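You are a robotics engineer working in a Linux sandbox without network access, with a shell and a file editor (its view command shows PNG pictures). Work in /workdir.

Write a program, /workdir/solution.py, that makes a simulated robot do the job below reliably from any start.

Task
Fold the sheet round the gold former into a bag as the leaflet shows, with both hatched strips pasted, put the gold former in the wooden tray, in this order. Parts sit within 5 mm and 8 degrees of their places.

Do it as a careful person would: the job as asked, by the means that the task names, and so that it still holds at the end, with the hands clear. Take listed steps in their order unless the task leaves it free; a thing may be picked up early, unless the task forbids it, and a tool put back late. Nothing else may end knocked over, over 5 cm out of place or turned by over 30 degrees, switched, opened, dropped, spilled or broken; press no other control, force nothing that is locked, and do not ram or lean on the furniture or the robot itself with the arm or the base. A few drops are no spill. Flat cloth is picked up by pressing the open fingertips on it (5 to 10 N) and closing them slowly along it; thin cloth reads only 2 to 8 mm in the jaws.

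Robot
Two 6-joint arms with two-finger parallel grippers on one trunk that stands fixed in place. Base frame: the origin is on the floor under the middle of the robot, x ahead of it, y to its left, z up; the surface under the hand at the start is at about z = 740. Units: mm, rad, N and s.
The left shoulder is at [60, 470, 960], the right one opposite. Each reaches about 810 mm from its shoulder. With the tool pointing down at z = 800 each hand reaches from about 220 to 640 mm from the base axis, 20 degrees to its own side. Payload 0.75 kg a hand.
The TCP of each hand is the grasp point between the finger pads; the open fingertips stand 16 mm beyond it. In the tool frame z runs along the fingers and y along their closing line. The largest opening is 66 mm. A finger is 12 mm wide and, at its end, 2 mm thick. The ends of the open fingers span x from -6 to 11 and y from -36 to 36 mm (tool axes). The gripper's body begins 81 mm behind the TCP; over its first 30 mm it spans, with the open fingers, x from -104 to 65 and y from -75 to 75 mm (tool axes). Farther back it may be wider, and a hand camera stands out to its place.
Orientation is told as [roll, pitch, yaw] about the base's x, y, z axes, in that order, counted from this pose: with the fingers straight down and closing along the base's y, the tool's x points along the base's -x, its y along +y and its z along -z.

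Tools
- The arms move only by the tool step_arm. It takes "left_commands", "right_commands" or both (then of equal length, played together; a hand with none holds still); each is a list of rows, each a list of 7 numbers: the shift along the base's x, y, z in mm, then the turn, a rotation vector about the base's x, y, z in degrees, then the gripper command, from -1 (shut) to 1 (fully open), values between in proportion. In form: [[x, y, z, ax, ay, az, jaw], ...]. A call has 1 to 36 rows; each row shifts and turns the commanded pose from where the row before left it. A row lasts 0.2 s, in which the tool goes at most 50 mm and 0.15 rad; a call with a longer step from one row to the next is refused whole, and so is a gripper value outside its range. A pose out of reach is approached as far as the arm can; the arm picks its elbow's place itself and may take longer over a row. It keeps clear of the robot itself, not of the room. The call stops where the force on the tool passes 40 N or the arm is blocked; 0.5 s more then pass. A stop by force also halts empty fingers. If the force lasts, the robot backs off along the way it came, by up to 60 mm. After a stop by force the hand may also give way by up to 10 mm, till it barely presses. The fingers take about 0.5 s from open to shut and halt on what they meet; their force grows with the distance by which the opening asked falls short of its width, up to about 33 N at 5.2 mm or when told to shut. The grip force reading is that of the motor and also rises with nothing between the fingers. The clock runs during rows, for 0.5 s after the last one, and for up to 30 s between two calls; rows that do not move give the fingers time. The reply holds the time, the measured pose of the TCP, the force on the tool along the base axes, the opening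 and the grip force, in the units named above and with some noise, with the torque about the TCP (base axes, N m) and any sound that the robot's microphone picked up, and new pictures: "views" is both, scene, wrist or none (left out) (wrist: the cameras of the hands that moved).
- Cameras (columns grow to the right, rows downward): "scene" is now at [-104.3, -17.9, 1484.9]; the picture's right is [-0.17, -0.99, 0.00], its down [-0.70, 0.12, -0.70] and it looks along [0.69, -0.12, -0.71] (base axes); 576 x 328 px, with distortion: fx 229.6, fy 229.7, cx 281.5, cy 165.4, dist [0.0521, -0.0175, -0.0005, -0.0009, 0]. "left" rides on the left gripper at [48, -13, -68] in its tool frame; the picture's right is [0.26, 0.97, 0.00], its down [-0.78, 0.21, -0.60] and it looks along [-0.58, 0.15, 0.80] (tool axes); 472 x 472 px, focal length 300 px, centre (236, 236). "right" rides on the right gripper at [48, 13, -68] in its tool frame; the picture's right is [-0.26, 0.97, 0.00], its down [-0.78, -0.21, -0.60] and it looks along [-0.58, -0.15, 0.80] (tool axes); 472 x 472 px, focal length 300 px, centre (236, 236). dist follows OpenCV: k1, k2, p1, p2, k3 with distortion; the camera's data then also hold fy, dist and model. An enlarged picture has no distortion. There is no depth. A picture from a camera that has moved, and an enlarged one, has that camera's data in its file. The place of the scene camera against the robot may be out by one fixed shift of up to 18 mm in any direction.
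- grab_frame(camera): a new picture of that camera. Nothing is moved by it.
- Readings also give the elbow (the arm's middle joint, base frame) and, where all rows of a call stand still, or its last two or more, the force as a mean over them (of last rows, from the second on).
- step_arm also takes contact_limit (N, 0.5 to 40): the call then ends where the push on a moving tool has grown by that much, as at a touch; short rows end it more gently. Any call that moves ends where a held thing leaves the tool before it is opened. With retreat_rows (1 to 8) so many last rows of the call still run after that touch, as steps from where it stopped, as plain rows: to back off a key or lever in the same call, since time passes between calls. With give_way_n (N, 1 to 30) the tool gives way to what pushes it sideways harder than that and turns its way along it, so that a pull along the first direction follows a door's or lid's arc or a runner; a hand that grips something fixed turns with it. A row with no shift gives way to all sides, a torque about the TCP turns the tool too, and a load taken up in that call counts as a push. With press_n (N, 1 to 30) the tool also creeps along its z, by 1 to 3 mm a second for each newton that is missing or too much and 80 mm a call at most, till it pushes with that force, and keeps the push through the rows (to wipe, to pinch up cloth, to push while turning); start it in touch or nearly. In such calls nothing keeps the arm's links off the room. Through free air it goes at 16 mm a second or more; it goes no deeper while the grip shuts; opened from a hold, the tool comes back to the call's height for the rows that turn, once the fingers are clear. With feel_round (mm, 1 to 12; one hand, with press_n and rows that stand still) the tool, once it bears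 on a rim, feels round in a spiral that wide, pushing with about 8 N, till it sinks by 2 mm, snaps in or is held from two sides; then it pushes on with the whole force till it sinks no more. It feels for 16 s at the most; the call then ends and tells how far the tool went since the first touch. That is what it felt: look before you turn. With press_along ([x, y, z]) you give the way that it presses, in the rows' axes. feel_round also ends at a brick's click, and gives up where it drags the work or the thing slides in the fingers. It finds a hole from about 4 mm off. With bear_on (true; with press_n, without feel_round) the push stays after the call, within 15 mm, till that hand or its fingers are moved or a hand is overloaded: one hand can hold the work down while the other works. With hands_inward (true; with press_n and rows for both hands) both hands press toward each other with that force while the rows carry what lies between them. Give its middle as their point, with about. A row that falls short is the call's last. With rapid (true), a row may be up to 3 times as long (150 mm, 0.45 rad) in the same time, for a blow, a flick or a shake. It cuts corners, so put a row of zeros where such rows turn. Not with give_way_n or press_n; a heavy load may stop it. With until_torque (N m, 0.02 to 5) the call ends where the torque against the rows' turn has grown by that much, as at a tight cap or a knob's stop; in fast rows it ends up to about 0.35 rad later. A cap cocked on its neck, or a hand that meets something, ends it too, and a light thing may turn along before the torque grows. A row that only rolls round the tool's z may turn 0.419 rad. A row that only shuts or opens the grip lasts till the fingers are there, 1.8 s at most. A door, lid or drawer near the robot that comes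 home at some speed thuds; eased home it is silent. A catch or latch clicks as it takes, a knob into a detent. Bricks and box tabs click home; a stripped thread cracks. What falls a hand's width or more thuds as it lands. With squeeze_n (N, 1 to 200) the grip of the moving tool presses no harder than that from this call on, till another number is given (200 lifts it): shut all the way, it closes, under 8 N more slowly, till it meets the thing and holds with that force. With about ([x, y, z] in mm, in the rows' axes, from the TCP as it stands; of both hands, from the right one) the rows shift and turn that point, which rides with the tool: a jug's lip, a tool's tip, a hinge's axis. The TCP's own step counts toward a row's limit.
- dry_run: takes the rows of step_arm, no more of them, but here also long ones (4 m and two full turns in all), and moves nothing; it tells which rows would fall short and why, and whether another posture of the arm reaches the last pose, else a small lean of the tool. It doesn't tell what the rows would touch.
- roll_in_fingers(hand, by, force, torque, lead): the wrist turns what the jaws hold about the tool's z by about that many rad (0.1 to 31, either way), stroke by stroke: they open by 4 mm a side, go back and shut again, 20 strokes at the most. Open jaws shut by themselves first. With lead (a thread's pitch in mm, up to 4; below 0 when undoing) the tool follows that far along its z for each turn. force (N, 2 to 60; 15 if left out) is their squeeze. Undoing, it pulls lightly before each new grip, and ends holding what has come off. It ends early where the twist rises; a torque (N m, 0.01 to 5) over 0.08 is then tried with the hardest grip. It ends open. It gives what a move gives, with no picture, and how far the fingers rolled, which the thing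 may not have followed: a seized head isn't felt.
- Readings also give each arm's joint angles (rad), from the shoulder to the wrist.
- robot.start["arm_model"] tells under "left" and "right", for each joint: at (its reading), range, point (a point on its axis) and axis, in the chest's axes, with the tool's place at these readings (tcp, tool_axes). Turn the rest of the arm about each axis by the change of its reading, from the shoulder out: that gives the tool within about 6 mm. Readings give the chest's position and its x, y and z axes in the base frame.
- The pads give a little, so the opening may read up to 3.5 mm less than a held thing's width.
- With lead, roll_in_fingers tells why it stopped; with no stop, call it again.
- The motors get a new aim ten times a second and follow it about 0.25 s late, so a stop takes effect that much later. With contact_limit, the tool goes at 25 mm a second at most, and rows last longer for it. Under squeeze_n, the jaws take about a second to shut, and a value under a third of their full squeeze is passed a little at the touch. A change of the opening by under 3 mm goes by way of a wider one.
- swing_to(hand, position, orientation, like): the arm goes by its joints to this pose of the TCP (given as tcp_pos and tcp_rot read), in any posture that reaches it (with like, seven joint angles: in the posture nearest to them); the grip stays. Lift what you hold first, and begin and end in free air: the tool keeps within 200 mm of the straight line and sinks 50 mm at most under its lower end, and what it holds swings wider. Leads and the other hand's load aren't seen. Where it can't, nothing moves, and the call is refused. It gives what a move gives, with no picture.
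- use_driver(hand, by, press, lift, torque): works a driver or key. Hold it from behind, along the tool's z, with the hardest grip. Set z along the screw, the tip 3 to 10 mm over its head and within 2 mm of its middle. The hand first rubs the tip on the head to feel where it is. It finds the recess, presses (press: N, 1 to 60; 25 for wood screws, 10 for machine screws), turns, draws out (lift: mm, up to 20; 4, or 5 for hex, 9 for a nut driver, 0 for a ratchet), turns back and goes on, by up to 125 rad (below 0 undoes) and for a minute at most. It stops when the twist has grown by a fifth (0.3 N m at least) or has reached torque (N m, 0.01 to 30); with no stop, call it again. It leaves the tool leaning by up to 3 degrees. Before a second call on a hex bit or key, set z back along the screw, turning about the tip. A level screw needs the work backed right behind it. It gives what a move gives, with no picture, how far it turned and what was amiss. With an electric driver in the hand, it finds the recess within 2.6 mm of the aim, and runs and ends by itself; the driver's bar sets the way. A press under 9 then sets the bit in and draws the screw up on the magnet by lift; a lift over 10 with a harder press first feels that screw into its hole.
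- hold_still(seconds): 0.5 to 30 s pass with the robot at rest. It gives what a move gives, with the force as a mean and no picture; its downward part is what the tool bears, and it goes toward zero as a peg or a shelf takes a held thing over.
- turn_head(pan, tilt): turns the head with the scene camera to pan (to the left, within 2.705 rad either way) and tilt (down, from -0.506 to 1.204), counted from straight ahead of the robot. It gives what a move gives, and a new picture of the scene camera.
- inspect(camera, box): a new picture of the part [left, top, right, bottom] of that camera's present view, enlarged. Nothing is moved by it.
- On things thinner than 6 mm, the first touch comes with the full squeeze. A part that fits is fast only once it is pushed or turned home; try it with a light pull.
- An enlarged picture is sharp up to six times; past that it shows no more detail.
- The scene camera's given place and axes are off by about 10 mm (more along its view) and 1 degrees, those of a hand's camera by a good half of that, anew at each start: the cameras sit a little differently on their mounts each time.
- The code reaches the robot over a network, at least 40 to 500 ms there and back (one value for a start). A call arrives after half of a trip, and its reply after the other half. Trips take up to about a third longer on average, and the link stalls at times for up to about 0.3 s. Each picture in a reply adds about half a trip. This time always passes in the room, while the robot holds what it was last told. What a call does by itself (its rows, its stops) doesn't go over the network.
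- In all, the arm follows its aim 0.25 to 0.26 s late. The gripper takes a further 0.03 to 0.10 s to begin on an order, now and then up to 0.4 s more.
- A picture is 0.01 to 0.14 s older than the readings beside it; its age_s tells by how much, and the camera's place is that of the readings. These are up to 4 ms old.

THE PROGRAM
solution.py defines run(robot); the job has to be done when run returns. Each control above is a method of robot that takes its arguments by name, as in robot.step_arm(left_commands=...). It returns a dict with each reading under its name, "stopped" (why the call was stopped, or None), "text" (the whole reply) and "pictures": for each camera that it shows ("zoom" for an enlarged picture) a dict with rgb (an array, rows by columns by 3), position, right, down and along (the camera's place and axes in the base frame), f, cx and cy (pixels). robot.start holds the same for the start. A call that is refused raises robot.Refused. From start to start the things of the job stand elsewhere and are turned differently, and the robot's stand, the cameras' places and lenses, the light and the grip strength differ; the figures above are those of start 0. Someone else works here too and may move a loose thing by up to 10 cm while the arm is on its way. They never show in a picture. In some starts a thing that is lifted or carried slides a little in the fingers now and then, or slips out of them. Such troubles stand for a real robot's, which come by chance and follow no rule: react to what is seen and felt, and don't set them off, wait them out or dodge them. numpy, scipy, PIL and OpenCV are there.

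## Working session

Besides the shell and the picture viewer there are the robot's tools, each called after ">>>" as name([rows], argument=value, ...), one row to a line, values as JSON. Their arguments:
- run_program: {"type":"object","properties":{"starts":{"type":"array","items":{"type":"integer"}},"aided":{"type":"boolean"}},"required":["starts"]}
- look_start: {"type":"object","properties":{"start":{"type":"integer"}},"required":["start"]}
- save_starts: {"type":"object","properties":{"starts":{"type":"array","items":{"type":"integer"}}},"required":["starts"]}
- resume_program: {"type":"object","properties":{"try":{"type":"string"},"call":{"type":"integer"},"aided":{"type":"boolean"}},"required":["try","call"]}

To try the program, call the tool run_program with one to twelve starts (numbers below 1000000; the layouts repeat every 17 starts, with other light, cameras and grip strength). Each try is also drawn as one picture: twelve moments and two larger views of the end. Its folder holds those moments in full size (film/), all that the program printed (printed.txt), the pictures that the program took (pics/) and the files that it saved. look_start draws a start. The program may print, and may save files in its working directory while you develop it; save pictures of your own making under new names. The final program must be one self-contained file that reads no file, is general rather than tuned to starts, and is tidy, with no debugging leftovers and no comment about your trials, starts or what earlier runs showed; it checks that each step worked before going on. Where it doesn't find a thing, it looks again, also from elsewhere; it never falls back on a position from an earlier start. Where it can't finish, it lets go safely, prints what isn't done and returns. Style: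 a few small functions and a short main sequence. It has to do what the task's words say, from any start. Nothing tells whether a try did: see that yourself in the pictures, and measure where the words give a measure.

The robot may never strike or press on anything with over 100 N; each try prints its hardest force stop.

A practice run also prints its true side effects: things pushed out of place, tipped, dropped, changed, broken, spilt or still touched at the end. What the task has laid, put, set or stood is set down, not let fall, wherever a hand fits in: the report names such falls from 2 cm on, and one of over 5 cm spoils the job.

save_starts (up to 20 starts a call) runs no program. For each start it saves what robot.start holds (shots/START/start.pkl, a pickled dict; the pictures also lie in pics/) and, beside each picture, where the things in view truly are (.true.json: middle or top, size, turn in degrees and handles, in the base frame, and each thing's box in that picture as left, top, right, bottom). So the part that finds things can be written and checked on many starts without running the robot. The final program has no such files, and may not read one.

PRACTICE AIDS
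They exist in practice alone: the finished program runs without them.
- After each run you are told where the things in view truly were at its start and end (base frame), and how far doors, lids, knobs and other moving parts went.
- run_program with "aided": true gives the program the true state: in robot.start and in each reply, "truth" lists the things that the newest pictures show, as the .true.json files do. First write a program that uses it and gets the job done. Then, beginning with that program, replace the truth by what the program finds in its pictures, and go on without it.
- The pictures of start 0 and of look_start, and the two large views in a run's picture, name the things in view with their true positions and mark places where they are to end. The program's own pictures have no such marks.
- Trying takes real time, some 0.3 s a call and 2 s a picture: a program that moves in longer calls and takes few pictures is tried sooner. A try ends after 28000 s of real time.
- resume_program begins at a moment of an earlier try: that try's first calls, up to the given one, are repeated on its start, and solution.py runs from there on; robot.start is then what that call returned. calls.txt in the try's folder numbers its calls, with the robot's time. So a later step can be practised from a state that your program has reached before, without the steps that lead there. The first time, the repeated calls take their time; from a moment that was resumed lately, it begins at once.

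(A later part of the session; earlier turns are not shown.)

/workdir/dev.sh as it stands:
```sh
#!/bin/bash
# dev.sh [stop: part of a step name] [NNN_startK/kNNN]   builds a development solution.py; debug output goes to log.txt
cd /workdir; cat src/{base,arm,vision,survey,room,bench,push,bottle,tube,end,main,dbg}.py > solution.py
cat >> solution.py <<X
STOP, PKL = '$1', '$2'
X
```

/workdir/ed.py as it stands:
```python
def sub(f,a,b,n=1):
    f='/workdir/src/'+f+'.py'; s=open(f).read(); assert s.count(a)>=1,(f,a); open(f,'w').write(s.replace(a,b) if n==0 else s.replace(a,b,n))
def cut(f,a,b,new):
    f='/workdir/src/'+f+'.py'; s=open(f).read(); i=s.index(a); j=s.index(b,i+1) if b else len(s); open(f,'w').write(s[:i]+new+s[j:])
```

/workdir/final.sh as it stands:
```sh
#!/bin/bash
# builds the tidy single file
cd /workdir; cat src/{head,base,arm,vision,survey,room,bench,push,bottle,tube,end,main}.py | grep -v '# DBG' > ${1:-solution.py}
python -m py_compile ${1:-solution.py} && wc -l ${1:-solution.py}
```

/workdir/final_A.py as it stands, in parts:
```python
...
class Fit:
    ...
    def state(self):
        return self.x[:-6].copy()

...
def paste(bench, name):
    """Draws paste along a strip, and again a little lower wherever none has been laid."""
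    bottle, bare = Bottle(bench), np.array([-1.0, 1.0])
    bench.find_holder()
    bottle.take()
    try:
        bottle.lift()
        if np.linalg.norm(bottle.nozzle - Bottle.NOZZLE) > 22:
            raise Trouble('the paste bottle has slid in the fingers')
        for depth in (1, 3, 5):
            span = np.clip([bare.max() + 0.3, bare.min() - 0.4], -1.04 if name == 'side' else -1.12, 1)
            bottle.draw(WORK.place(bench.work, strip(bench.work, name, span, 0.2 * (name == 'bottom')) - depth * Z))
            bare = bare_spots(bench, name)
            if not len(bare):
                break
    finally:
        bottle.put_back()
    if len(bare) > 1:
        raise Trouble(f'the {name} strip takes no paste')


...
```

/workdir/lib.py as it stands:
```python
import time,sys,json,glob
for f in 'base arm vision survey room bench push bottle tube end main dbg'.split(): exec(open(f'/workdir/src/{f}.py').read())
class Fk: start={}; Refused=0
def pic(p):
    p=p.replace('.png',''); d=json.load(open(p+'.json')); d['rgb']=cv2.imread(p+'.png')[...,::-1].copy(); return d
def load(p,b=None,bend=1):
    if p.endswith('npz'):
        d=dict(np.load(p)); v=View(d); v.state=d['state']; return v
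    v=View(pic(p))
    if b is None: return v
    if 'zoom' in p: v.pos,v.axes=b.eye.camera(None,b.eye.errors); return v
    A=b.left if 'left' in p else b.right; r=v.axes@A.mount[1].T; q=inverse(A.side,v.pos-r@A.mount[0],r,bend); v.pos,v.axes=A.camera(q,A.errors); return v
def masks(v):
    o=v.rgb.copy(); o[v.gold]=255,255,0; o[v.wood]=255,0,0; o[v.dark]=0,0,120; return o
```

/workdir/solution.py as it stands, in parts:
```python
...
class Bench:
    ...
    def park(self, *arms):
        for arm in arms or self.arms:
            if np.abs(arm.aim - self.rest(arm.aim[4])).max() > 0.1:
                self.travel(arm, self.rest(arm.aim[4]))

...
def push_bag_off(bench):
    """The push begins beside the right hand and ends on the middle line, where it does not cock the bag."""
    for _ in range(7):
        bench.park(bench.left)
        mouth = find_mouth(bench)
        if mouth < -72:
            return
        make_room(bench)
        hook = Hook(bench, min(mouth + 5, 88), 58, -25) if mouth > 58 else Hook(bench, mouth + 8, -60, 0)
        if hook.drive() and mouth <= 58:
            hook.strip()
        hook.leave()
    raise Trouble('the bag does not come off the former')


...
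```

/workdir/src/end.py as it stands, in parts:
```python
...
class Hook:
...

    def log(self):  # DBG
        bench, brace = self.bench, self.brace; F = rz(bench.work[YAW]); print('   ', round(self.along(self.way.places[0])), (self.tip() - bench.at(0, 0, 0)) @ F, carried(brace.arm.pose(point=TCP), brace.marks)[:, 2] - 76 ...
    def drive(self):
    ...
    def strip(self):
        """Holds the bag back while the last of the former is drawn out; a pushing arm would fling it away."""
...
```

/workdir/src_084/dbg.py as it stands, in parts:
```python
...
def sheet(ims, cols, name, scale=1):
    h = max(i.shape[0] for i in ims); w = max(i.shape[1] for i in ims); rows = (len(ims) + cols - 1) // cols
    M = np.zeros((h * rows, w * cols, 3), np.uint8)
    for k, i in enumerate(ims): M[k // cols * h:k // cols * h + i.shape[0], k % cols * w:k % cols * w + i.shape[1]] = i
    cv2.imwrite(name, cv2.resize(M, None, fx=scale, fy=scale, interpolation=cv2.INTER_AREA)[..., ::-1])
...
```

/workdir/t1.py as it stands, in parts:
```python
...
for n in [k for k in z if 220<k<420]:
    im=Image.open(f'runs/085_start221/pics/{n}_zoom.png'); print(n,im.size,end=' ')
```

```bash
cd /workdir && sed -n '/== folding tucks/,$p' runs/088_start221/log.txt | cut -c1-190; ls runs/088_start221/*paste.jpg; cat src/arm.py; sed -n 108,135p src/push.py
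```

```text
== folding tucks and points t=500 92 89 90 91 82 84 75 78 20 | sheet [2.7 5.4 1. ] 0 t0 | former [1.4 5.4 0. ] 0 t0   (194)
   search holder 0.92 [420.7 429.5   0. ] fit 0.62 60 [422.8 431.7   0. ]
   band [429.1 424.6 854. ]
   nozzle [49.3 -0.6 69.1] [29.3 -0.3 48.9] [423.2 429.9 759.9] [431.0, 429.0, 821.0]
   nozzle [49.5 -0.6 69.1] [29.4 -0.3 48.8] [420.9 430.8 831.1] [428.0, 431.0, 893.0]
   nozzle [49.9 -1.  68.8] [29.5 -0.5 48.7] [382.  226.9 834.3] [389.0, 226.0, 896.0]
   confirm 0.82 217 [ 0.  -0.9  0.2]
   nozzle [49.5 -1.3 69.2] [29.5 -0.6 48.8] [382.9 225.1 765.5] [390.0, 225.0, 827.0]
   nozzle [49.5 -1.3 69.2] [29.5 -0.6 48.8] [331.4 216.1 832. ] [338.0, 216.0, 894.0]
   nozzle [49.2 -0.3 69.2] [29.2 -0.2 48.9] [424.5 430.6 835.2] [431.0, 430.0, 897.0]
   blue [-1. -0. -2. -1. -1.] [17. 16. 16. 16. 16.] [1 1 1 1 1]
   nozzle [49.4 -0.4 69.1] [29.3 -0.2 48.9] [424.4 430.7 835.2] [431.0, 430.0, 897.0]
   nozzle [49.9 -0.4 69.1] [29.6 -0.3 48.7] [421.  432.  820.9] [428.0, 431.0, 883.0]
   nozzle [49.2 -0.4 69.3] [29.3 -0.3 48.9] [423.3 432.3 794.1] [430.0, 432.0, 856.0]
    stage 34 [1.3 1.4 0.6] [0. 0. 0.] [0. 0. 0.]
   nozzle [49.7 -0.2 69.1] [29.5 -0.2 48.8] [420.1 432.5 782. ] [427.0, 432.0, 844.0]
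    stage 24 [-1.9  1.6 -1.5] [-0.9 -1.  -0.4] [0. 0. 0.]
   nozzle [49.3 -0.4 69.2] [29.2 -0.2 48.9] [421.8 430.  771.9] [429.0, 429.0, 834.0]
    stage 13.5 [-0.2 -0.9 -1.1] [ 0.4 -2.1  0.6] [0. 0. 0.]
   nozzle [49.6 -0.7 69.2] [29.5 -0.4 48.8] [421.4 430.  765. ] [429.0, 430.0, 827.0]
    stage 6.5 [-0.6 -0.9 -1. ] [ 0.4 -2.1  0.6] [0. 0. 0.]
   nozzle [49.7 -0.2 69.1] [29.5 -0.2 48.8] [422.2 430.7 760.8] [429.0, 431.0, 822.0]
    stage 1 [ 0.2 -0.2  0.3] [ 0.4 -2.1  0.6] [0. 0. 0.]
   back {'name': 'paste bottle', 'centre': [430.0, 430.0, 821.0], 'size': [38.0, 38.0, 126.0], 'yaw': -91.0, 'tilt': 0, 'foot_top_z': [758.0, 884.0]}
   tip [-80.2  -0.4  31.2] end z [0.1 0.1] F [-14.8  -5.6   3.9] [12.9 -4.9 -0.4] 0 14
   scan 14 [-47 -45 -49 -50 -51 -50 -49 -52 -44 -30 -41 -26 -26 -23 -19   0]
seen 90 t=593 92 89 90 91 89 89 90 90 90 | sheet [2.4 5.4 0. ] 0 t0 | former [2.1 5.3 0. ] 0 t0   (245)
== pasting and closing the bottom t=600 92 89 90 91 89 89 90 90 90 | sheet [2.4 5.4 0. ] 0 t0 | former [2.1 5.3 0. ] 0 t0   (247)
runs/088_start221/v079_paste.jpg
runs/088_start221/v216_paste.jpg


# ---------------------------------------------------------------- the arms

TCP, TIP = np.zeros(3), np.array([0.0, 0.0, 16.0])
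SAG = np.array([0, 3.4, 2.0, 11, 4, 0]) * 1e-3
FRICTION = np.array([3.0, 10.0, 7.5, 3.0, 4.2, 4.2]) * 1e-3
LOAD_FRICTION = np.array([0, 1.45, 0, 0, 0, 0]) * 1e-3
SOFTNESS = np.array([4, 3.85, 4, 11, 12, 40]) * 1e-3


def swing(*postures):
    """Joint path through postures, straight in the joints."""
    path = []
    for q0, q1 in zip(postures, postures[1:]):
        n = int(np.ceil(max(np.linalg.norm((q1 - q0) * [14, 14, 10, 7.5, 7.5, 7]), 1)))
        path += [q0 + (q1 - q0) * k / n for k in range(1, n + 1)]
    return path


class Arm:
    """One arm: maps true tool poses to joint readings, and leads the command by the joints' sag and friction."""

    def __init__(self, side, reply):
        self.side = side
        self.errors = np.zeros(13)  # joint zero errors, flex under load, turn and shift of the camera on its mount
        self.sent = read_pose(reply, side)
        self.read(reply)
        self.aim = self.q
        self.jaw = self.width
        self.push = np.zeros(3)  # the force (N) that the fingertips are to put on what they touch
        view, (p, r) = View(reply['pictures'][side]), self.sent
        self.mount = (view.pos - p) @ r, r.T @ view.axes
        self.sense = np.zeros(6)  # the way that each joint last went
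        self.lag = np.zeros(12)  # bias and extra friction of the joints, learned as the arm moves
        self.doubt = np.diag(np.r_[[0.003] * 6, 0.25 * FRICTION] ** 2)

    def read(self, reply):
        joints = read_joints(reply, self.side)
        q = inverse(self.side, *read_pose(reply, self.side), np.copysign(1, joints[4]))
        self.q = q if np.abs(q - joints).max() < 0.05 else joints
        self.width = reply[self.side + '_width']
        self.force = np.array(reply[self.side + '_wrist_force'], float)  # DBG

    def slip(self, q, errors):
        return errors[:6] + errors[6] * gravity(self.side, q)

    def pose(self, q=None, point=TIP, errors=None):
        q = self.q if q is None else q
        p, r = forward(self.side, q + self.slip(q, self.errors if errors is None else errors))
        return p + r @ point, r

    def camera(self, q, errors):
        """Place and axes of the hand camera; without joint readings, in the tool's axes."""
        p, r = (TCP, np.eye(3)) if q is None else self.pose(q, TCP, errors)
        return p + r @ (self.mount[0] + errors[10:]), r @ rot(errors[7:10]) @ self.mount[1]

    def bearing(self, place):
        d = place[..., :2] - SHOULDER[self.side][:2]
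        return np.degrees(np.arctan2(d[..., 1], d[..., 0]))

    def solve(self, p, r, point=TIP, bend=None):
        """Joint readings that truly put this point of the tool at p; NaN where the arm has no leeway."""
        q = inverse(self.side, p - r @ point, r, bend or np.sign(self.aim[4]))
        q = wrap(q - self.slip(q, self.errors))
        return np.where(leeway(q)[..., None] > 0, q, np.nan)

    def line(self, *poses, point=TIP, step=8.0, turn=0.09):
        """Joint path through (place, orientation) pairs on straight lines."""
        path, (p0, r0) = [], self.pose(self.aim, point)
        for p1, r1 in poses:
            spin = rotvec(r1 @ r0.T)
            n = int(np.ceil(max(np.linalg.norm(p1 - p0) / step, np.linalg.norm(spin) / turn, 1)))
            path += [self.solve(p0 + (p1 - p0) * k / n, rot(spin * k / n) @ r0, point) for k in range(1, n + 1)]
            p0, r0 = p1, r1
        if not np.abs(np.diff([self.aim] + path, axis=0)).max() < 1.0:
            raise Trouble(f'the {self.side} arm does not reach {np.round(p0)}')
        return path

    def rows(self, path, ease):
        """Rows that lead each joint by its friction. With ease the lead is dropped at the end, so nothing creeps on."""
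        rows, held, sense = [], self.aim.copy(), np.zeros(6)
        for q in path + path[-1:] * 2:
            going = np.abs(q - held) > 0.12 * FRICTION
            sense[going], held[going] = np.sign(q - held)[going], q[going]
            rows += self.rows_to(q, sense)
        self.aim, self.sense = path[-1], sense
        return rows + (self.rows_to(self.aim, 0) if ease else [])

    def rows_to(self, q, sense):
        load, (at, axes) = gravity(self.side, q), joint_axes(self.side, q)
        lead = sense * (FRICTION + LOAD_FRICTION * np.abs(load) + self.lag[6:]) - SAG * load - self.lag[:6]
        p, r = forward(self.side, q + lead + SOFTNESS * (np.cross(axes, at[5] - at) @ self.push) / 1000)
        shift, spin = p - self.sent[0], rotvec(r @ self.sent[1].T)
        n = int(max(np.linalg.norm(shift) / 49, np.linalg.norm(spin) / 0.147)) + 1
        self.sent = p, r
        return [[*(shift / n).tolist(), *np.degrees(spin / n).tolist(), self.jaw_command()]] * n

    def jaw_command(self):
        return float(np.clip(self.jaw / 33 - 1, -1, 1))

    def learn(self, before):
        """Kalman update of the lag model from where a free move came to rest."""
        travel = np.abs(self.q - before)
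        moved = (self.sense != 0) & (travel > 0.003)
        h = np.hstack([np.eye(6), -np.diag(self.sense)])[moved]
        fresh = 0.35 + min(1.0, 2 * travel.max())
        self.doubt += np.diag((fresh * np.r_[[0.0015] * 6, 0.05 * FRICTION]) ** 2)
        gain = self.doubt @ h.T @ np.linalg.inv(h @ self.doubt @ h.T + 0.001 ** 2 * np.eye(len(h)))
        self.lag += gain @ np.clip(self.q - self.aim, -0.01, 0.01)[moved]
        self.lag = np.clip(self.lag, np.r_[[-0.015] * 6, -0.5 * FRICTION], np.r_[[0.015] * 6, FRICTION])
        self.doubt -= gain @ h @ self.doubt


class Rig:
    """Both arms and the calls that move them."""

    def __init__(self, robot):
        self.robot = robot
        self.left, self.right = Arm('left', robot.start), Arm('right', robot.start)

    def set_posture(self, arm, q):
        """Lets the robot take a posture by its joints; the commanded pose is then known exactly."""
        p, r = forward(arm.side, q)
        arm.read(self.robot.swing_to(hand=arm.side, position=p.tolist(), like=np.insert(q, 2, 0).tolist(),
                                     orientation=Rotation.from_matrix(r @ DOWN).as_euler('xyz').tolist()))
        arm.sent, arm.aim = (p, r), arm.q

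    def play(self, paths, free=True, ease=True, **options):
        """Runs joint paths, given by arm, together. free says that they end touching nothing."""
        before = {arm: arm.q for arm in paths}
        rows = {arm: arm.rows(path, ease) for arm, path in paths.items()}
        count = max(map(len, rows.values()))
        for r in rows.values():
            r += [[0.0] * 6 + r[-1][6:]] * (count - len(r))
        for part in np.array_split(np.arange(count), (count + 35) // 36):
            commands = {arm.side + '_commands': [r[k] for k in part] for arm, r in rows.items()}
            reply = self.robot.step_arm(**commands, **options)
            self.left.read(reply)
            self.right.read(reply)
            if reply['stopped']:
                for arm in paths:
                    arm.sent, arm.aim = read_pose(reply, arm.side), arm.q
                raise Trouble(reply['stopped'])
        for arm in paths:
            if np.abs(arm.q - arm.aim).max() > 0.2:
                self.set_posture(arm, arm.q)
                raise Trouble(f'the {arm.side} arm left its path')
            if free:
                arm.learn(before[arm])
                arm.aim = arm.q
        return reply

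    def move(self, arm, *poses, point=TIP, step=8.0, turn=0.09, within=None, **options):
        """Moves on straight lines; with within, corrects the end until the point is that near (mm)."""
        reply = self.play({arm: arm.line(*poses, point=point, step=step, turn=turn)}, **options)
        for _ in range(2 if within else 0):
            if np.linalg.norm(arm.pose(point=point)[0] - poses[-1][0]) > within:
                reply = self.play({arm: arm.line(poses[-1], point=point)}, **options)
        return reply

    def grip(self, arm, opening, **options):
        arm.jaw = opening
        arm.read(self.robot.step_arm(**{arm.side + '_commands': [[0.0] * 6 + [arm.jaw_command()]] * 5}, **options))
        return arm.width


def hand(heading, tilt, roll=0.0):
    """Tool orientation (degrees): the fingers lean from straight down toward heading, rolled about their own axis."""
    return rz(np.radians(heading)) @ ry(-np.radians(tilt)) @ rz(np.radians(roll)) @ DOWN
def arrange(bench, pushes, needs, yaws):
    """Pushes the work about until it lies at one of these yaws (degrees) with room for what is to be done next."""
    grid = np.array(np.meshgrid(np.arange(330, 521, 13), np.arange(-80, 281, 13), np.radians(yaws))).reshape(3, -1).T
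    room = least_room(needs, grid)
    enough = min(14, room.max() - 3)
    for _ in range(16):
        print('   stations', room.max(), enough, (room >= enough).sum(), least_room(needs, bench.work[None, :3]))  # DBG
        if least_room(needs, bench.work[None, :3])[0] >= max(min(enough - 1, 10), -5):
            return
        plan = first_push(bench, pushes, grid[room >= enough], needs, max(enough, -4))
        enough -= 0.5 if plan else 4
        if plan:
            shove(bench, *plan)
            bench.confirm_tray()
            bench.find_work()
    raise Trouble('the work cannot be pushed to where the hands can get at it')
```

```bash
cd /workdir && cat > t4.py <<'E'
from lib import *
ims=[]
for R in sorted(glob.glob('runs/08[348]_*')):
    f=sorted(glob.glob(R+'/*paste.npz'))[-1]
    v=load(f); im=cv2.resize(v.rgb[113:213,238:338],None,fx=2,fy=2); cv2.putText(im,R[-3:]+f' {v.state[BOTTOM]*57.3:.0f}',(3,14),0,.5,(255,0,0),1); ims.append(im)
for n in (223,234,237,246,250,259,316,326,338,350,395,406,409,417):
    v=load(f'runs/085_start221/pics/{n}_zoom'); b=np.argwhere(v.yellow<-.12); c=np.median(b,0).astype(int)
    im=cv2.resize(v.rgb[c[0]-50:c[0]+50,c[1]-50:c[1]+50],None,fx=2,fy=2); cv2.putText(im,str(n),(3,14),0,.5,(0,0,255),1); ims.append(im)
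sheet(ims,7,'m.png')
E
python t4.py
```

```text
(no output)
```

View /workdir/m.png

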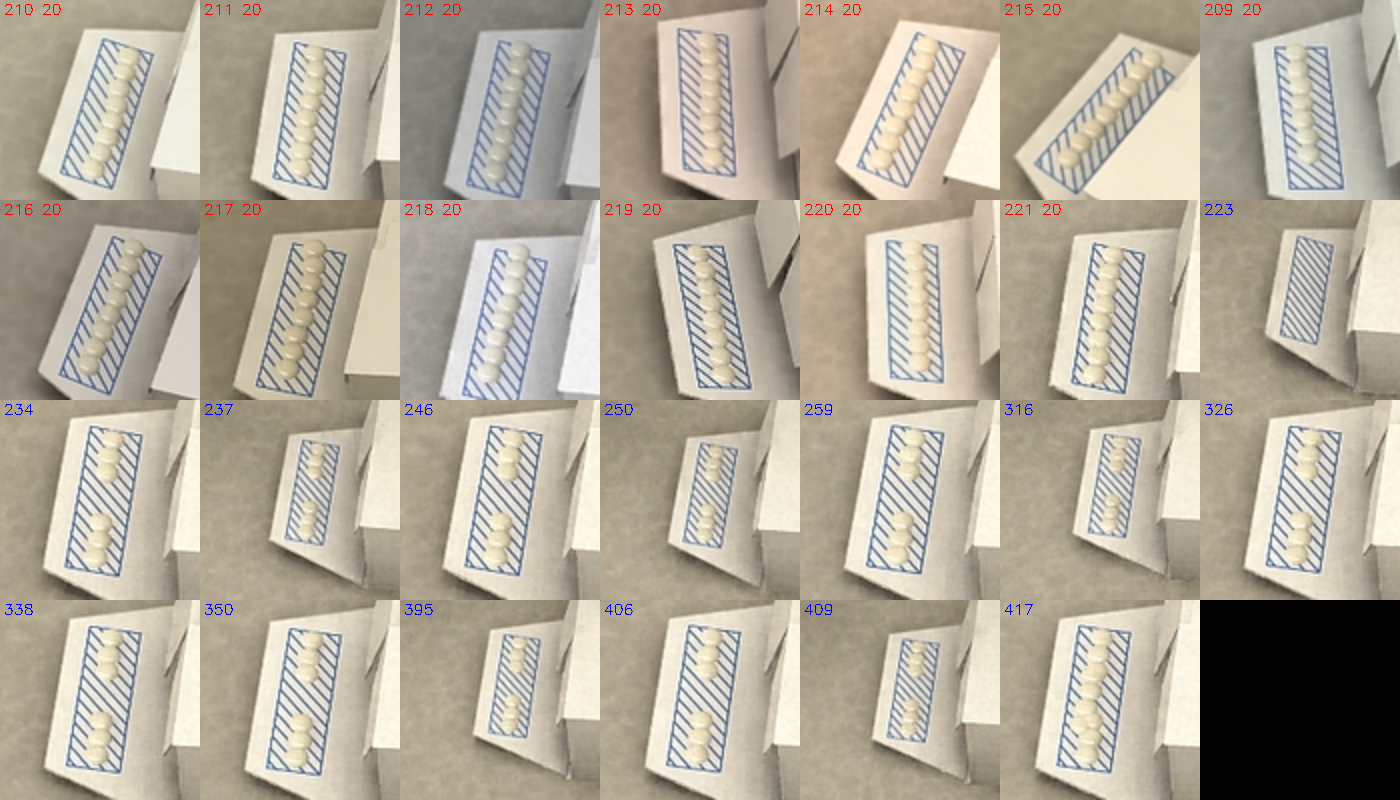

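```bash
cd /workdir && sed -n 170,235p runs/085_start221/calls.txt | paste - - - - | cut -c1-200; cat runs/085_start221/pics/223_zoom.json | cut -c1-600; python - <<'E'
from lib import *
ims=[]
for n in (234,246,259,326,338,350,406,417):
    v=load(f'runs/085_start221/pics/{n}_zoom'); b=np.argwhere(v.yellow<-.12); c=np.median(b,0).astype(int)
    im=cv2.resize(v.rgb[c[0]-45:c[0]+45,c[1]-30:c[1]+50],None,fx=4,fy=4,interpolation=cv2.INTER_CUBIC); cv2.putText(im,str(n),(3,14),0,.5,(0,0,255),1); ims.append(im)
sheet(ims,4,'m.png')
E
```

```text
170 472.7 s step_arm	171 474.9 s step_arm	172 478.0 s step_arm	173 478.2 s grab_frame
174 484.8 s step_arm	175 485.0 s inspect	176 485.4 s inspect	177 490.5 s step_arm
178 490.7 s grab_frame	179 493.8 s step_arm	180 495.8 s step_arm	181 496.0 s grab_frame
182 499.5 s step_arm	183 499.7 s grab_frame	184 504.0 s step_arm	185 504.2 s grab_frame
186 504.6 s inspect	187 507.9 s step_arm	188 509.5 s step_arm	189 511.0 s step_arm
190 511.2 s grab_frame	191 517.2 s step_arm	192 520.3 s step_arm	193 520.5 s grab_frame
194 525.0 s step_arm	195 525.3 s grab_frame	196 525.7 s inspect	197 530.1 s step_arm
198 530.3 s grab_frame	199 530.7 s inspect	200 534.0 s step_arm	201 535.5 s step_arm
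202 535.8 s grab_frame	203 540.3 s step_arm	204 543.5 s step_arm	205 543.7 s grab_frame
206 548.2 s step_arm	207 548.4 s grab_frame	208 548.8 s inspect	209 553.1 s step_arm
210 553.4 s grab_frame	211 553.8 s inspect	212 557.3 s step_arm	213 558.8 s step_arm
214 559.0 s grab_frame	215 563.6 s step_arm	216 566.9 s step_arm	217 567.1 s grab_frame
218 571.7 s step_arm	219 571.9 s grab_frame	220 572.3 s inspect	221 572.7 s grab_frame
222 574.6 s step_arm	223 576.1 s step_arm	224 576.4 s grab_frame	225 578.5 s step_arm
226 580.6 s step_arm	227 580.9 s grab_frame	228 583.0 s step_arm	229 583.2 s grab_frame
230 585.3 s step_arm	231 585.5 s grab_frame	232 587.4 s step_arm	233 587.6 s grab_frame
234 590.1 s step_arm	235 592.1 s step_arm		
{"position": [-112.9, 19.1, 1474.0], "right": [0.199, -0.98, 0.0], "down": [-0.7683, -0.156, -0.6209], "along": [0.6084, 0.1235, -0.7839], "f": 881.8, "cx": 297.7, "cy": 125.6, "age_s": 0.033}
```

View /workdir/m.png

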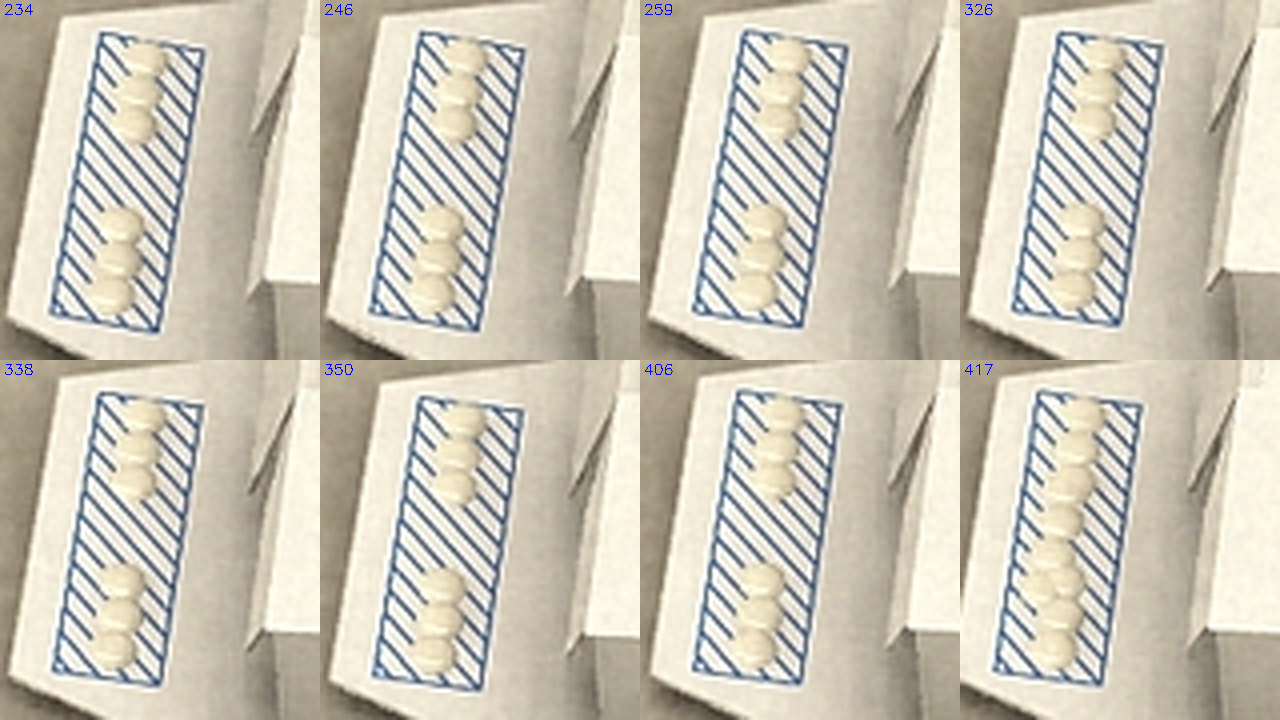

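```bash
cd /workdir && python - <<'E'
from ed import *
sub('bottle','"""Draws paste along a strip, and again a little lower wherever none has been laid."""','"""Draws paste along a strip, and again a little lower and to one side wherever none has been laid."""')
sub('bottle','for depth in (1, 3, 5):','for depth, across in zip((1, 3, 5), (0, 0.55, -0.55) if name == \'side\' else (0.2, -0.35, 0.65)):')
sub('bottle',"strip(bench.work, name, span, 0.2 * (name == 'bottom')) - depth * Z","strip(bench.work, name, span, across) - depth * Z")
sub('bottle',"    if len(bare) > 1:","    if len(bare) > 2:")
sub('end','''    def log(self):  # DBG
''','''    def log(self):  # DBG
''')
E
cat sims.sh; ./sims.sh $(seq 227 243) 2>&1 | tail -20; ./dev.sh "" 083_start213/k276
```

```text
#!/bin/bash
cd /workdir; a=(); b=(); i=0; for s in "$@"; do if ((i++%2)); then a+=($s); else b+=($s); fi; done
OMP_NUM_THREADS=1 python sim.py ${a[@]} > /tmp/sim0.txt 2>&1 & OMP_NUM_THREADS=1 python sim.py ${b[@]} > /tmp/sim1.txt 2>&1; wait; sort /tmp/sim?.txt | cut -c1-170
227 6 ok p[334 139   7]pp[425 167 -88][426 147 -88]m6.5 gap 15  467s
228 7 ok pp[391 111  -8]pp[427  97 -81][431  77 -81]m6.5 gap 16  478s
229 8 ok p[ 403  150 -191]pp[ 366  118 -105][ 362  104 -105]m6.5 gap 13  454s
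230 9 ok p[ 357   23 -194]ppp[352   4 -81][353  -1 -81]m6.5 gap 14  475s
231 10 ok pp[ 479   93 -195]ppp[446  83 -77][451  63 -77]m6.5 gap 16  492s
232 11 ok pp[335 170   5]ppppppppp[ 358  126 -113][ 362  135 -113]m6.5 gap 1 left:close_bottom/fold_flaps/<genexpr>/<genexpr>/fold_flap/follow/move 617s
233 12 ok pp[ 405   86 -172]pp[346  71 -91][346  51 -91]m6.5 gap 16  463s
234 13 ok ppp[ 335  230 -176]pppp[419 204 -93][419 199 -93]m6.5 gap 8  535s
235 14 ok p[417 171 165]pp[374  91 -76][374  91 -76]m6.5 gap 11  468s
236 15 ok pp[397  85   7]pp[439  72 -75][445  53 -75]m6.5 gap 16  482s
237 16 ok ppppp[381 139  -6]pp[400 120 -74][398 124 -74]m6.5 gap 14  543s
238 0 ok p[359 154  -2]pp[341  89 -88][342  69 -88]m6.5 gap 8  451s
239 1 ok pp[363 128 -15]ppp[394 119 -79][395 114 -79]m6.5 gap 14  501s
240 2 ok p[ 464   21 -195]pp[395 -18 -95][393 -37 -95]m6.5 gap 16  454s
241 3 ok pp[ 378   73 -162]pp[370  35 -98][368  15 -98]m6.5 gap 14  475s
242 4 ok p[349 173   8]ppp[421 150 -73][421 150 -73]m-98.5 gap 5  519s
243 5 ok pp[374 119 172]pp[350  47 -87][350  37 -87]m6.5 gap 14  475s
```

>>> resume_program(try="083_start213", call=276, aided=true)

```text
start 213: the program ran to its end; ended at 942 s after 165 calls; force stops 2, the hardest at 40 N; side effects: none; picture: runs/089_start213/film.png
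truly, at the start (base frame, mm): white scored sheet middle [359.0, 3.0, 740.0], turned 106.0 degrees; gold former middle [327.0, -6.0, 765.0], turned 106.0 degrees; tray top [470.0, -242.0, 745.0], turned -96.0 degrees; white scored sheet right back flap middle [323.0, 127.0, 760.0], turned to 6.4 degrees (shut 90.0, open 0.0); wooden tray middle [470.0, -242.0, 750.0], turned -96.0 degrees; white scored sheet right point flap middle [417.0, 152.0, 759.0], turned to -0.0 degrees (shut 90.0, open 0.0); white scored sheet right side flap middle [337.0, 75.0, 746.0], turned to 11.4 degrees (shut 90.0, open 0.0); paste bottle middle [380.0, 330.0, 821.0], turned -90.0 degrees; white scored sheet right tuck flap middle [427.0, 100.0, 746.0], turned to -0.0 degrees (shut 90.0, open 0.0); white scored sheet left back flap middle [392.0, -120.0, 760.0], turned to 6.4 degrees (shut 90.0, open 0.0); white scored sheet bottom flap middle [458.0, 31.0, 748.0], turned to 19.9 degrees (shut 90.0, open 0.0); white scored sheet left point flap middle [485.0, -93.0, 759.0], turned to -0.0 degrees (shut 90.0, open 0.0); white scored sheet left side flap middle [378.0, -69.0, 745.0], turned to 11.4 degrees (shut 90.0, open 0.0); white scored sheet left tuck flap middle [468.0, -44.0, 745.0], turned to -0.0 degrees (shut 90.0, open 0.0); leaflet middle [648.0, 83.0, 873.0], turned -95.0 degrees; finished printed bag middle [760.0, -280.0, 820.0], turned -98.0 degrees
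truly, at the end (base frame, mm): white scored sheet middle [330.0, 177.0, 740.0], turned -155.0 degrees; gold former middle [471.0, -233.0, 769.0], turned 85.0 degrees; paste bottle middle [379.0, 330.0, 821.0], turned -90.0 degrees; white scored sheet right point flap middle [279.0, 241.0, 776.0], turned to 89.9 degrees (shut 90.0, open 0.0); white scored sheet bottom flap middle [297.0, 251.0, 763.0], turned to 90.5 degrees (shut 90.0, open 0.0); white scored sheet left back flap middle [349.0, 184.0, 790.0], turned to 90.7 degrees (shut 90.0, open 0.0); white scored sheet right tuck flap middle [265.0, 234.0, 766.0], turned to 89.2 degrees (shut 90.0, open 0.0); white scored sheet left side flap middle [377.0, 196.0, 766.0], turned to 90.1 degrees (shut 90.0, open 0.0); white scored sheet right back flap middle [314.0, 168.0, 791.0], turned to 89.4 degrees (shut 90.0, open 0.0); wooden tray middle [472.0, -241.0, 750.0], turned -96.0 degrees
truly, parts that move: white scored sheet right back flap turns from 90 (shut) to 0 (open) degrees: 6.4 at the start, 6 to 89.4 on the way, 89.4 at the end; white scored sheet right point flap turns from 90 (shut) to 0 (open) degrees: -0 at the start, -0 to 90.6 on the way, 89.9 at the end; white scored sheet right side flap turns from 90 (shut) to 0 (open) degrees: 11.4 at the start, 10.5 to 91.7 on the way, 91.5 at the end; white scored sheet right tuck flap turns from 90 (shut) to 0 (open) degrees: -0 at the start, -0 to 89.9 on the way, 89.2 at the end; white scored sheet left back flap turns from 90 (shut) to 0 (open) degrees: 6.4 at the start, 6.4 to 90.9 on the way, 90.7 at the end; white scored sheet bottom flap turns from 90 (shut) to 0 (open) degrees: 19.9 at the start, 16.2 to 90.5 on the way, 90.5 at the end; white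 scored sheet left point flap turns from 90 (shut) to 0 (open) degrees: -0 at the start, -0 to 90.6 on the way, 89.5 at the end; white scored sheet left side flap turns from 90 (shut) to 0 (open) degrees: 11.4 at the start, 11.4 to 90.9 on the way, 90.1 at the end
STOPPED 294 stopped in row 4 (left hand): the force on the tool passed its limit at 40 N (the readings are from after the stop); the commanded pose is now the measured one
STOPPED 363 stopped in row 3 (left hand): the force on the tool passed its limit at 40 N (the readings are from after the stop); the commanded pose is now the measured one
The bag is done
```

```bash
cd /workdir && cut -c1-170 runs/089_start213/log.txt; grep -n -B2 -A22 'def find_mouth' src/*.py | cut -c1-150
```

```text
== hold_tube t=637 90 91 92 89 89 89 90 90 90 | sheet [1.2 3.  2. ] -1 t1 | former [0.5 2.4 1. ] -1 t1   (277)
   mouth 84
   room 22.696498438334615 50.50998752198272
   room 27.476700291183874 45.50258690252416
   room 30.519113828336614 42.221351213155955
   room 36.24323366246877 36.228563043711745
   room 36.24323366246877 36.228563043711745
   room 36.24323366246877 36.228563043711745
    85 [ 81.9 -23.5  50.7] [-0.5 -0.4] [28.7  1.8 -3.1] [-8.9  6.9  2.4] [393.7  21.5 -75.4]
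    83 [ 81.1 -23.9  51.1] [ 0.6 -0.2] [30.6  0.  -4.4] [-11.8   4.5   0. ] [392.   25.1 -75.6]
    80 [ 79.9 -23.4  51.5] [1.7 0.4] [31.5  0.7 -5.2] [-12.8   2.4  -0.1] [389.6  27.7 -75.5]
    77 [ 78.  -23.2  51.9] [3.2 1. ] [34.1  1.  -6.8] [-15.9   1.9   0.1] [387.9  30.4 -75.7]
    74 [ 75.4 -22.6  52.3] [4.2 1.3] [31.4  1.9 -6.4] [-16.2   1.2   0.2] [386.1  32.6 -75.7]
STOPPED 294 stopped in row 4 (left hand): the force on the tool passed its limit at 40 N (the readings are from after the stop); the commanded pose is now the measured on
off t=670 90 91 92 89 89 89 90 90 90 | sheet [-6.1  5.7  1. ] -3 t0 | former [0.5 5.4 1. ] -3 t0 tip [ 67.5 -27.4  88.1] F [-2.2 -0.9 -1.8] [ 0.7 -3.8 -2.4] (296)
   mouth 75
   room 38.4503105013068 34.10046320333427
   room 38.4503105013068 34.10046320333427
   room 38.4503105013068 34.10046320333427
   room 38.4503105013068 34.10046320333427
   room 38.4503105013068 34.10046320333427
   room 38.4503105013068 34.10046320333427
    77 [ 72.8 -25.4  53.5] [4.2 3.1] [27.6  1.1 -6.4] [-10.6   8.3  -1. ] [396.7  23.8 -75.7]
    74 [ 71.7 -25.2  53.8] [5.3 3.6] [28.1  1.2 -6.6] [-10.8   3.4   0.1] [395.1  26.4 -75.9]
    71 [ 68.6 -24.9  54.1] [6.  3.8] [29.9  1.5 -7.4] [-12.2   3.5   0.1] [393.6  29.  -76.2]
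    66 [ 64.6 -24.9  54.2] [6.  3.8] [27.6  1.3 -8.8] [-13.2   3.2   1.2] [392.3  30.  -76.1]
    61 [ 60.  -24.7  54.3] [6.2 4. ] [26.7  0.5 -8.4] [-12.7   3.9   0.6] [391.3  31.  -76. ]
    56 [ 54.7 -24.3  54.5] [6.6 4.4] [28.7  1.2 -9. ] [-14.6   2.6   1.9] [390.3  31.4 -75.8]
off t=707 90 91 92 89 89 89 90 90 90 | sheet [-24.4   5.9   2. ] -2 t1 | former [0.3 4.2 2. ] -2 t1 tip [ 54.1 -26.   84. ] F [ 5.7  0.9 -0.7] [-0.7  0.3 -0.3] (312)
   mouth 57
   room 40.586052045077196 32.22050933285941
   room 40.586052045077196 32.22050933285941
   room 40.586052045077196 32.22050933285941
   room 40.586052045077196 32.22050933285941
   room 40.586052045077196 32.22050933285941
   room 40.586052045077196 32.22050933285941
    58 [54.9  1.6 53.3] [3.3 2.7] [25.1  0.9 -8. ] [-7.8  0.1 -1. ] [395.3  22.1 -75.1]
    56 [53.2  1.6 53.6] [4.4 3.3] [26.6  1.3 -7.2] [-8.9 -0.3  0.9] [393.   25.5 -75.3]
    52 [49.8  1.6 53.9] [4.8 3.7] [26.4  1.8 -8.1] [-11.1   3.8   1.1] [391.4  27.  -75. ]
    47 [45.7  1.9 54. ] [5.1 3.7] [25.   1.6 -8.3] [-11.5   2.2   0. ] [389.8  27.9 -74.7]
    42 [41.4  1.7 54.1] [5.6 3.9] [25.9  1.1 -9.9] [-12.1   2.   -0.4] [388.8  28.8 -74.6]
    37 [36.   1.6 54.2] [6.6 4.5] [ 27.3   1.2 -11. ] [-12.8   1.6   1.4] [388.3  29.4 -74.5]
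    32 [30.8  1.8 54. ] [5.9 4.1] [27.8  1.  -9.3] [-12.5   0.5   1.9] [387.7  29.9 -74.5]
    26 [24.8  1.8 54. ] [6.  4.3] [ 26.6   1.7 -10.5] [-13.4   0.    2.3] [386.9  30.1 -74.4]
    20 [18.7  2.1 54.2] [5.9 4.4] [26.6  0.7 -9.9] [-13.6   0.1   2.4] [387.   30.1 -74.5]
    14 [12.5  1.9 54.2] [6.2 4.5] [ 27.2   0.6 -10. ] [-14.2   2.1   1.4] [387.3  29.9 -74.5]
    8 [ 6.6  2.1 54.2] [6.4 4.5] [ 25.4   2.  -11.3] [-14.6   4.6   1.5] [386.7  29.9 -74.3]
    2 [ 0.7  2.3 54.2] [6.2 4.5] [ 26.3  -0.3 -12.2] [-14.5   4.6   0.6] [386.8  29.9 -74.4]
    -23 [-32.9  -0.2  54.5] [0.2 2. ] [12.4  1.1 -5.6] [-1.4  5.7  0.2] [401.7  14.5 -75.6]
    -29 [-41.1  -0.3  54. ] [-0.5  1.7] [13.3  0.8 -4.6] [-1.1 -3.8 -1.9] [401.7  14.1 -75.7]
    -35 [-47.2  -0.5  54. ] [-0.3  1.9] [13.4  0.8 -4. ] [ 0.6 -4.7 -1.6] [401.7  13.9 -75.8]
    -41 [-52.8  -0.3  54. ] [-0.6  2. ] [12.8  1.5 -3.2] [ 0.4 -4.  -0.8] [401.8  13.8 -75.8]
    -47 [-58.8  -0.3  53.9] [-0.1  2.1] [11.8  0.6 -3.7] [-1.  -2.  -1.7] [401.7  13.9 -75.7]
    -53 [-64.4  -1.   54. ] [-0.4  2.2] [11.6  0.1 -4. ] [ 0.1 -4.6 -1.9] [401.9  13.9 -75.7]
    -54 [-71.9  -0.3  53.1] [-0.   1.2] [13.2  1.1  1.2] [-8.7 11.  -7. ] [401.2  13.3 -75.9]
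    -56 [-75.2   0.1  53.3] [-0.1  1.2] [10.8  0.4  2.4] [ -9.3  12.9 -10. ] [401.7  10.6 -75.8]
    -62 [-81.3   1.5  53. ] [0.1 0.5] [10.7  0.2  1.2] [-8.6 12.3 -9. ] [402.5   5.2 -75.7]
    -64 [-84.6   1.5  52.7] [-0.1  0.3] [9.  0.2 2.4] [ -8.7  11.5 -10.1] [403.2   2.9 -75.7]
off t=762 90 91 92 89 89 89 90 90 90 | sheet [-82.9   5.1   1. ] -1 t0 | former [-0.2  3.5  1. ] -1 t0 tip [-74.9   5.4  86.2] F [-2.7  1.2  0.2] [-0.6  1.9 -4.7] (342)
   mouth -3
   room 22.95889957591004 51.14685742466277
   room 27.544414239011317 46.106378259695134
   room 31.52677000895217 41.31312337074753
   room 37.78521690740685 35.387949753116274
   room 37.78521690740685 35.387949753116274
   room 37.78521690740685 35.387949753116274
    0 [-3.7  2.7 53.6] [3.6 3.3] [ 22.1   1.2 -10.1] [-8.2 -0.4 -0.1] [396.8  20.7 -75.3]
    -3 [-5.   2.7 53.8] [4.1 3.8] [24.5  0.3 -8.1] [-9.1 -4.1  0.7] [394.3  23.2 -75.3]
    -7 [-7.8  2.8 54.5] [4.6 3.9] [24.2 -0.1 -8.8] [-11.3  -1.6   1.2] [392.9  24.7 -75.1]
    -11 [-11.5   3.2  55. ] [5.3 4.3] [24.2  0.9 -8. ] [-12.1   0.4  -0.1] [390.7  26.4 -74.9]
    -16 [-15.2   2.7  54.8] [5.4 4.4] [23.1  0.5 -8.7] [-11.5  -1.8   0.4] [389.6  27.2 -74.6]
    -20 [-19.2   2.7  55.4] [6.2 4.5] [25.5 -0.1 -9. ] [-13.1   0.5   2.1] [388.3  28.4 -74.5]
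    -25 [-23.7   2.6  55.1] [6.1 4.8] [27.8  0.2 -9.1] [-15.4   0.3   0.9] [387.5  29.4 -74.6]
    -29 [-27.5   2.7  55.7] [7.2 5. ] [29.1  0.3 -9.7] [-17.    2.3   1.2] [385.8  31.1 -74.4]
    -33 [-30.    2.8  56.2] [8.  5.5] [30.9  0.6 -9.5] [-19.1   1.    0.3] [384.3  32.6 -74.2]
    -37 [-33.6   2.8  56.7] [9.4 5.9] [ 34.2  -0.4 -10.3] [-22.    1.8   0.7] [382.6  34.4 -74.1]
STOPPED 363 stopped in row 3 (left hand): the force on the tool passed its limit at 40 N (the readings are from after the stop); the commanded pose is now the measured on
off t=806 90 91 92 89 89 89 90 90 90 | sheet [-114.2    4.6    1. ] -1 t0 | former [-0.2  3.4  0. ] -1 t0 tip [-44.7  -4.4  82.3] F [-2.2 -1.5  1.6] [-1.5  7.4 -1.4] (365
   mouth -33
   room 37.386548260463584 35.23870237969376
   room 37.386548260463584 35.23870237969376
   room 37.386548260463584 35.23870237969376
   room 37.386548260463584 35.23870237969376
   room 37.386548260463584 35.23870237969376
   room 37.386548260463584 35.23870237969376
    -30 [-34.    1.9  50.5] [ 0.1 -0.2] [21.2  1.3 -3.2] [-7.9  0.5 -5.4] [393.5  20.1 -75.2]
    -33 [-35.9   1.8  51. ] [1.8 0.7] [23.   1.9 -4. ] [-9.8 -0.1 -5.6] [391.8  22.6 -75. ]
    -36 [-37.4   2.1  51.5] [3.1 1.4] [24.   1.4 -5.1] [-11.9  -0.5  -3.8] [389.4  25.5 -74.8]
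    -39 [-39.6   2.1  52.1] [4.6 2.1] [24.9  1.7 -5.8] [-13.    1.2  -3.8] [387.2  28.1 -74.6]
    -44 [-42.4   2.2  52.2] [5.3 2.8] [26.2  1.  -4.4] [-13.1  -2.2  -2.5] [385.9  29.  -74.3]
    -48 [-46.3   1.9  52.4] [6.4 3.3] [27.7  1.8 -4.9] [-15.8   1.3  -2.8] [385.2  30.5 -74.3]
    -52 [-50.2   2.2  52.9] [8. 4.] [28.2  0.8 -4.8] [-17.4   3.3  -1.6] [383.9  31.9 -74.1]
    -58 [-55.7   1.8  52.6] [8. 4.] [27.1  0.8 -4.8] [-17.1   1.2  -0.7] [383.7  32.2 -74.2]
    -64 [-60.9   1.8  52.7] [8. 4.] [28.3  0.1 -4.4] [-19.    4.   -0.6] [383.4  32.2 -74.1]
    -67 [-64.1   1.3  52.4] [6.9 4. ] [20.7  2.1  0.1] [-19.7   6.4  -4.9] [383.   28.6 -73.8]
    -73 [-69.7   1.3  52.3] [6.  3.5] [19.1  2.2  0.7] [-19.7  11.1  -5.1] [384.1  23.2 -73.8]
    -78 [-75.8   0.9  52.1] [4.8 3.2] [17.5  3.3  0.7] [-17.6   9.2  -7.3] [386.7  18.2 -73.5]
    -104 [-113.1  -15.8   47.5] [-1.1  0.6] [2.1 0.1 2. ] [-4.2 11.4 -5.3] [408.9  -3.1 -76.1]
off t=849 90 91 92 89 89 89 90 90 90 | sheet [-186.2  -24.4    0. ] 10 t0 | former [-0.7  2.3  2. ] -1 t0 tip [-102.3   -7.6   69.9] F [-5.7 -0.1 -0.5] [-0.2 -1.6 -3.7] (
   mouth -77
== taking the bag off the former t=856 90 91 92 89 89 89 90 90 90 | sheet [-186.2  -24.4    0. ] 10 t0 | former [-1.4  3.5  3. ] -1 t0   (391)
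   search tray 0.97 [ 469.2 -242.5   -5. ] fit 0.83 101 [ 471.5 -241.8   -5.3]
== find_tray t=869 90 91 92 89 89 89 90 90 90 | sheet [-186.2  -24.4    0. ] 10 t0 | former [ 0.6 11.3 -1. ] -1 t0   (399)
   search former 0.92 [409.2   2.9 -75. ] fit 1.0 103 [411.5   4.8 -75.7]
   confirm 1.0 102 [0. 0. 0.]
   confirm 0.89 89 [5.  2.6 1.7]
   hang 8 9 13651 3 (7, 0.0) [444.8 -98.1 811.7]
   hang 8 21 13204 5 (20, 0.0) [444.  -97.9 849. ]
   hang 8 33 12044 2 (31, 0.0) [443.8 -98.9 879.9]
   hang 8 45 10684 8 (43, 6.0) [442.8 -99.4 912.5]
   hang 4 45 10680 46 (43, 39.0) [442.8 -98.9 945.9]
   hang 4 45 10849 48 (43, 41.0) [ 448.2 -134.5  947.9]
   hang 8 47 10891 41 (43, 40.0) [ 444.8 -171.3  947.5]
   hang 4 47 10530 45 (43, 41.0) [ 432.6 -206.9  947.6]
   hang 0 48 8268 44 (43, 38.0) [ 414.1 -231.3  945.9]
   hang 0 50 3241 41 (44, 38.0) [ 396.1 -238.   946.1]
   hang 0 50 518 40 (44, 36.0) [ 395.3 -228.1  944.8]
   tray amiss 0.0
   confirm 0.65 46 [ 1.5 10.1  1.3]
== putting the former in the tray t=938 90 91 92 89 89 89 90 90 90 | sheet [-186.2  -24.4    0. ] 10 t0 | former [212.5   6.8   4. ] 70 t0   (438)
The bag is done
src/tube.py-74-
src/tube.py-75-
src/tube.py:76:def find_mouth(bench):
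src/tube.py-77-    """How far along the former its top is covered by paper."""
src/tube.py-78-    view, u = bench.eye.look(bench.at(0, 0, 25), 400), np.arange(-77, 92)
src/tube.py-79-    pixels = view.project(WORK.place(bench.work, box(u, (-30, 0, 30), (50,)).reshape(-1, 3, 3)))
src/tube.py-80-    paper = 1 - 2 * view.sample(view.gold, pixels) - view.sample(view.dark, pixels)
src/tube.py-81-    print('   mouth', u[np.cumsum(paper.mean(1)).argmax()])  # DBG
src/tube.py-82-    return u[np.cumsum(paper.mean(1)).argmax()]
src/tube.py-83-
src/tube.py-84-
src/tube.py-85-def fold_tube(bench):
src/tube.py-86-    ways = start_both(bench, lambda sign: [side_stroke(sign)])
src/tube.py-87-    bench.confirm(WORK, bench.work)
src/tube.py-88-    together(bench, ways, slice(1, None), free=False)
src/tube.py-89-    arms = sorted(bench.arms, key=lambda a: -wing_of(a, bench.work))
src/tube.py-90-    for arm, force in zip(arms, (4, 7)):
src/tube.py-91-        bench.follow(arm, back_stroke(wing_of(arm, bench.work)).at(bench.work), step=6, free=False)
src/tube.py-92-        arm.push = -force * Z
src/tube.py-93-        bench.rig.play({arm: [arm.aim]}, free=False, ease=False)
src/tube.py-94-    bench.robot.hold_still(seconds=6)
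src/tube.py-95-    bench.work[[L_SIDE, R_SIDE, L_BACK, R_BACK]] = np.pi / 2
src/tube.py-96-    for arm in arms:
src/tube.py-97-        bench.lift(arm, 0, 25 * wing_of(arm, bench.work), 30)
src/tube.py-98-    bench.park()
```

```bash
cd /workdir && python - <<'E'
from ed import *
sub('end','''    for _ in range(7):
        bench.park(bench.left)''','''    for _ in range(9):
        bench.park(bench.left)''')
E
./final.sh && python unused.py solution.py; awk 'length>120' solution.py; grep -n -A62 '^class Hook' solution.py; cp solution.py final_B.py; rm -rf src_090; cp -r src src_090
```

```text
1925 solution.py
def run 1918
undefined []
1683:class Hook:
1684-    """A fingertip of the left hand that rests on the former's top, behind the bag's mouth."""
1685-
1686-    def __init__(self, bench, start, end, v):
1687-        self.bench, self.arm, self.brace, self.end = bench, bench.left, bench.brace, end
1688-        ways = [stroke.at(bench.work) for stroke in hooks(start, end, v)]
1689-        way = ways[bench.approach(self.arm, ways)]
1690-        self.way = way[2:3]
1691-        bench.follow(self.arm, way[1:2], within=1.5)
1692-        bench.follow(self.arm, self.way, step=4, free=False, ease=False)
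1693-        self.brace.against(self.way, 0, down=4)
1694-        self.way.places[0, 2] = self.tip()[2]
1695-
1696-    def tip(self):
1697-        return self.arm.pose(point=self.way.point)[0]
1698-
1699-    def along(self, place):
1700-        return (place - self.bench.at(0, 0, 0)) @ self.bench.toward(*U)
1701-
1702-    def drive(self):
1703-        """Drives the mouth before it, and tells whether it got to its end.
1704-
1705-        Both arms are led by a force that grows as the fingertip lags; else they would rise, and the bag would jam.
1706-        """
1707-        lag = 0
1708-        with suppress(Trouble):
1709-            while self.along(self.tip()) > self.end and lag < 24:
1710-                self.way, force = self.way + self.bench.toward(-6, 0, 0), 11 + np.clip(lag, 0, 11)
1711-                down = np.interp(self.along(self.way.places[0]), (-50, 0), (4 + 0.4 * force, 4))
1712-                self.brace.against(self.way, -force, down, step=4)
1713-                lag = self.along(self.tip()) - self.along(self.way.places[0])
1714-        return self.along(self.tip()) <= self.end
1715-
1716-    def strip(self):
1717-        """Holds the bag back while the last of the former is drawn out; a pushing arm would fling it away."""
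1718-        self.arm.aim = self.arm.q
1719-        with suppress(Trouble):
1720-            for _ in range(12):
1721-                if self.along(self.tip()) > -82:
1722-                    self.brace.slide(4, -12, down=9)
1723-
1724-    def leave(self):
1725-        back = self.tip() + self.bench.toward(5, 0, 0)
1726-        self.brace.against(Way(back + [0 * Z, 20 * Z], self.way.turns[[0, 0]], OPEN, self.way.point), 0)
1727-
1728-
1729-def make_room(bench):
1730-    """Slides the work away from what stands behind the handle, as far as the arm reaches and the bag will have room."""
1731-    with suppress(Trouble):
1732-        for _ in range(6):
1733-            shapes = HANDLE, box((-232,), (-51, 0, 51), (1,))
1734-            behind, ahead = (bench.room.clearance(shape, bench.work[:3]) for shape in shapes)
1735-            if behind - 32 < min(ahead - 5, 0):
1736-                bench.brace.slide(-5)
1737-
1738-
1739-def push_bag_off(bench):
1740-    """The push begins beside the right hand and ends on the middle line, where it does not cock the bag."""
1741-    for _ in range(9):
1742-        bench.park(bench.left)
1743-        mouth = find_mouth(bench)
1744-        if mouth < -72:
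1745-            return
```

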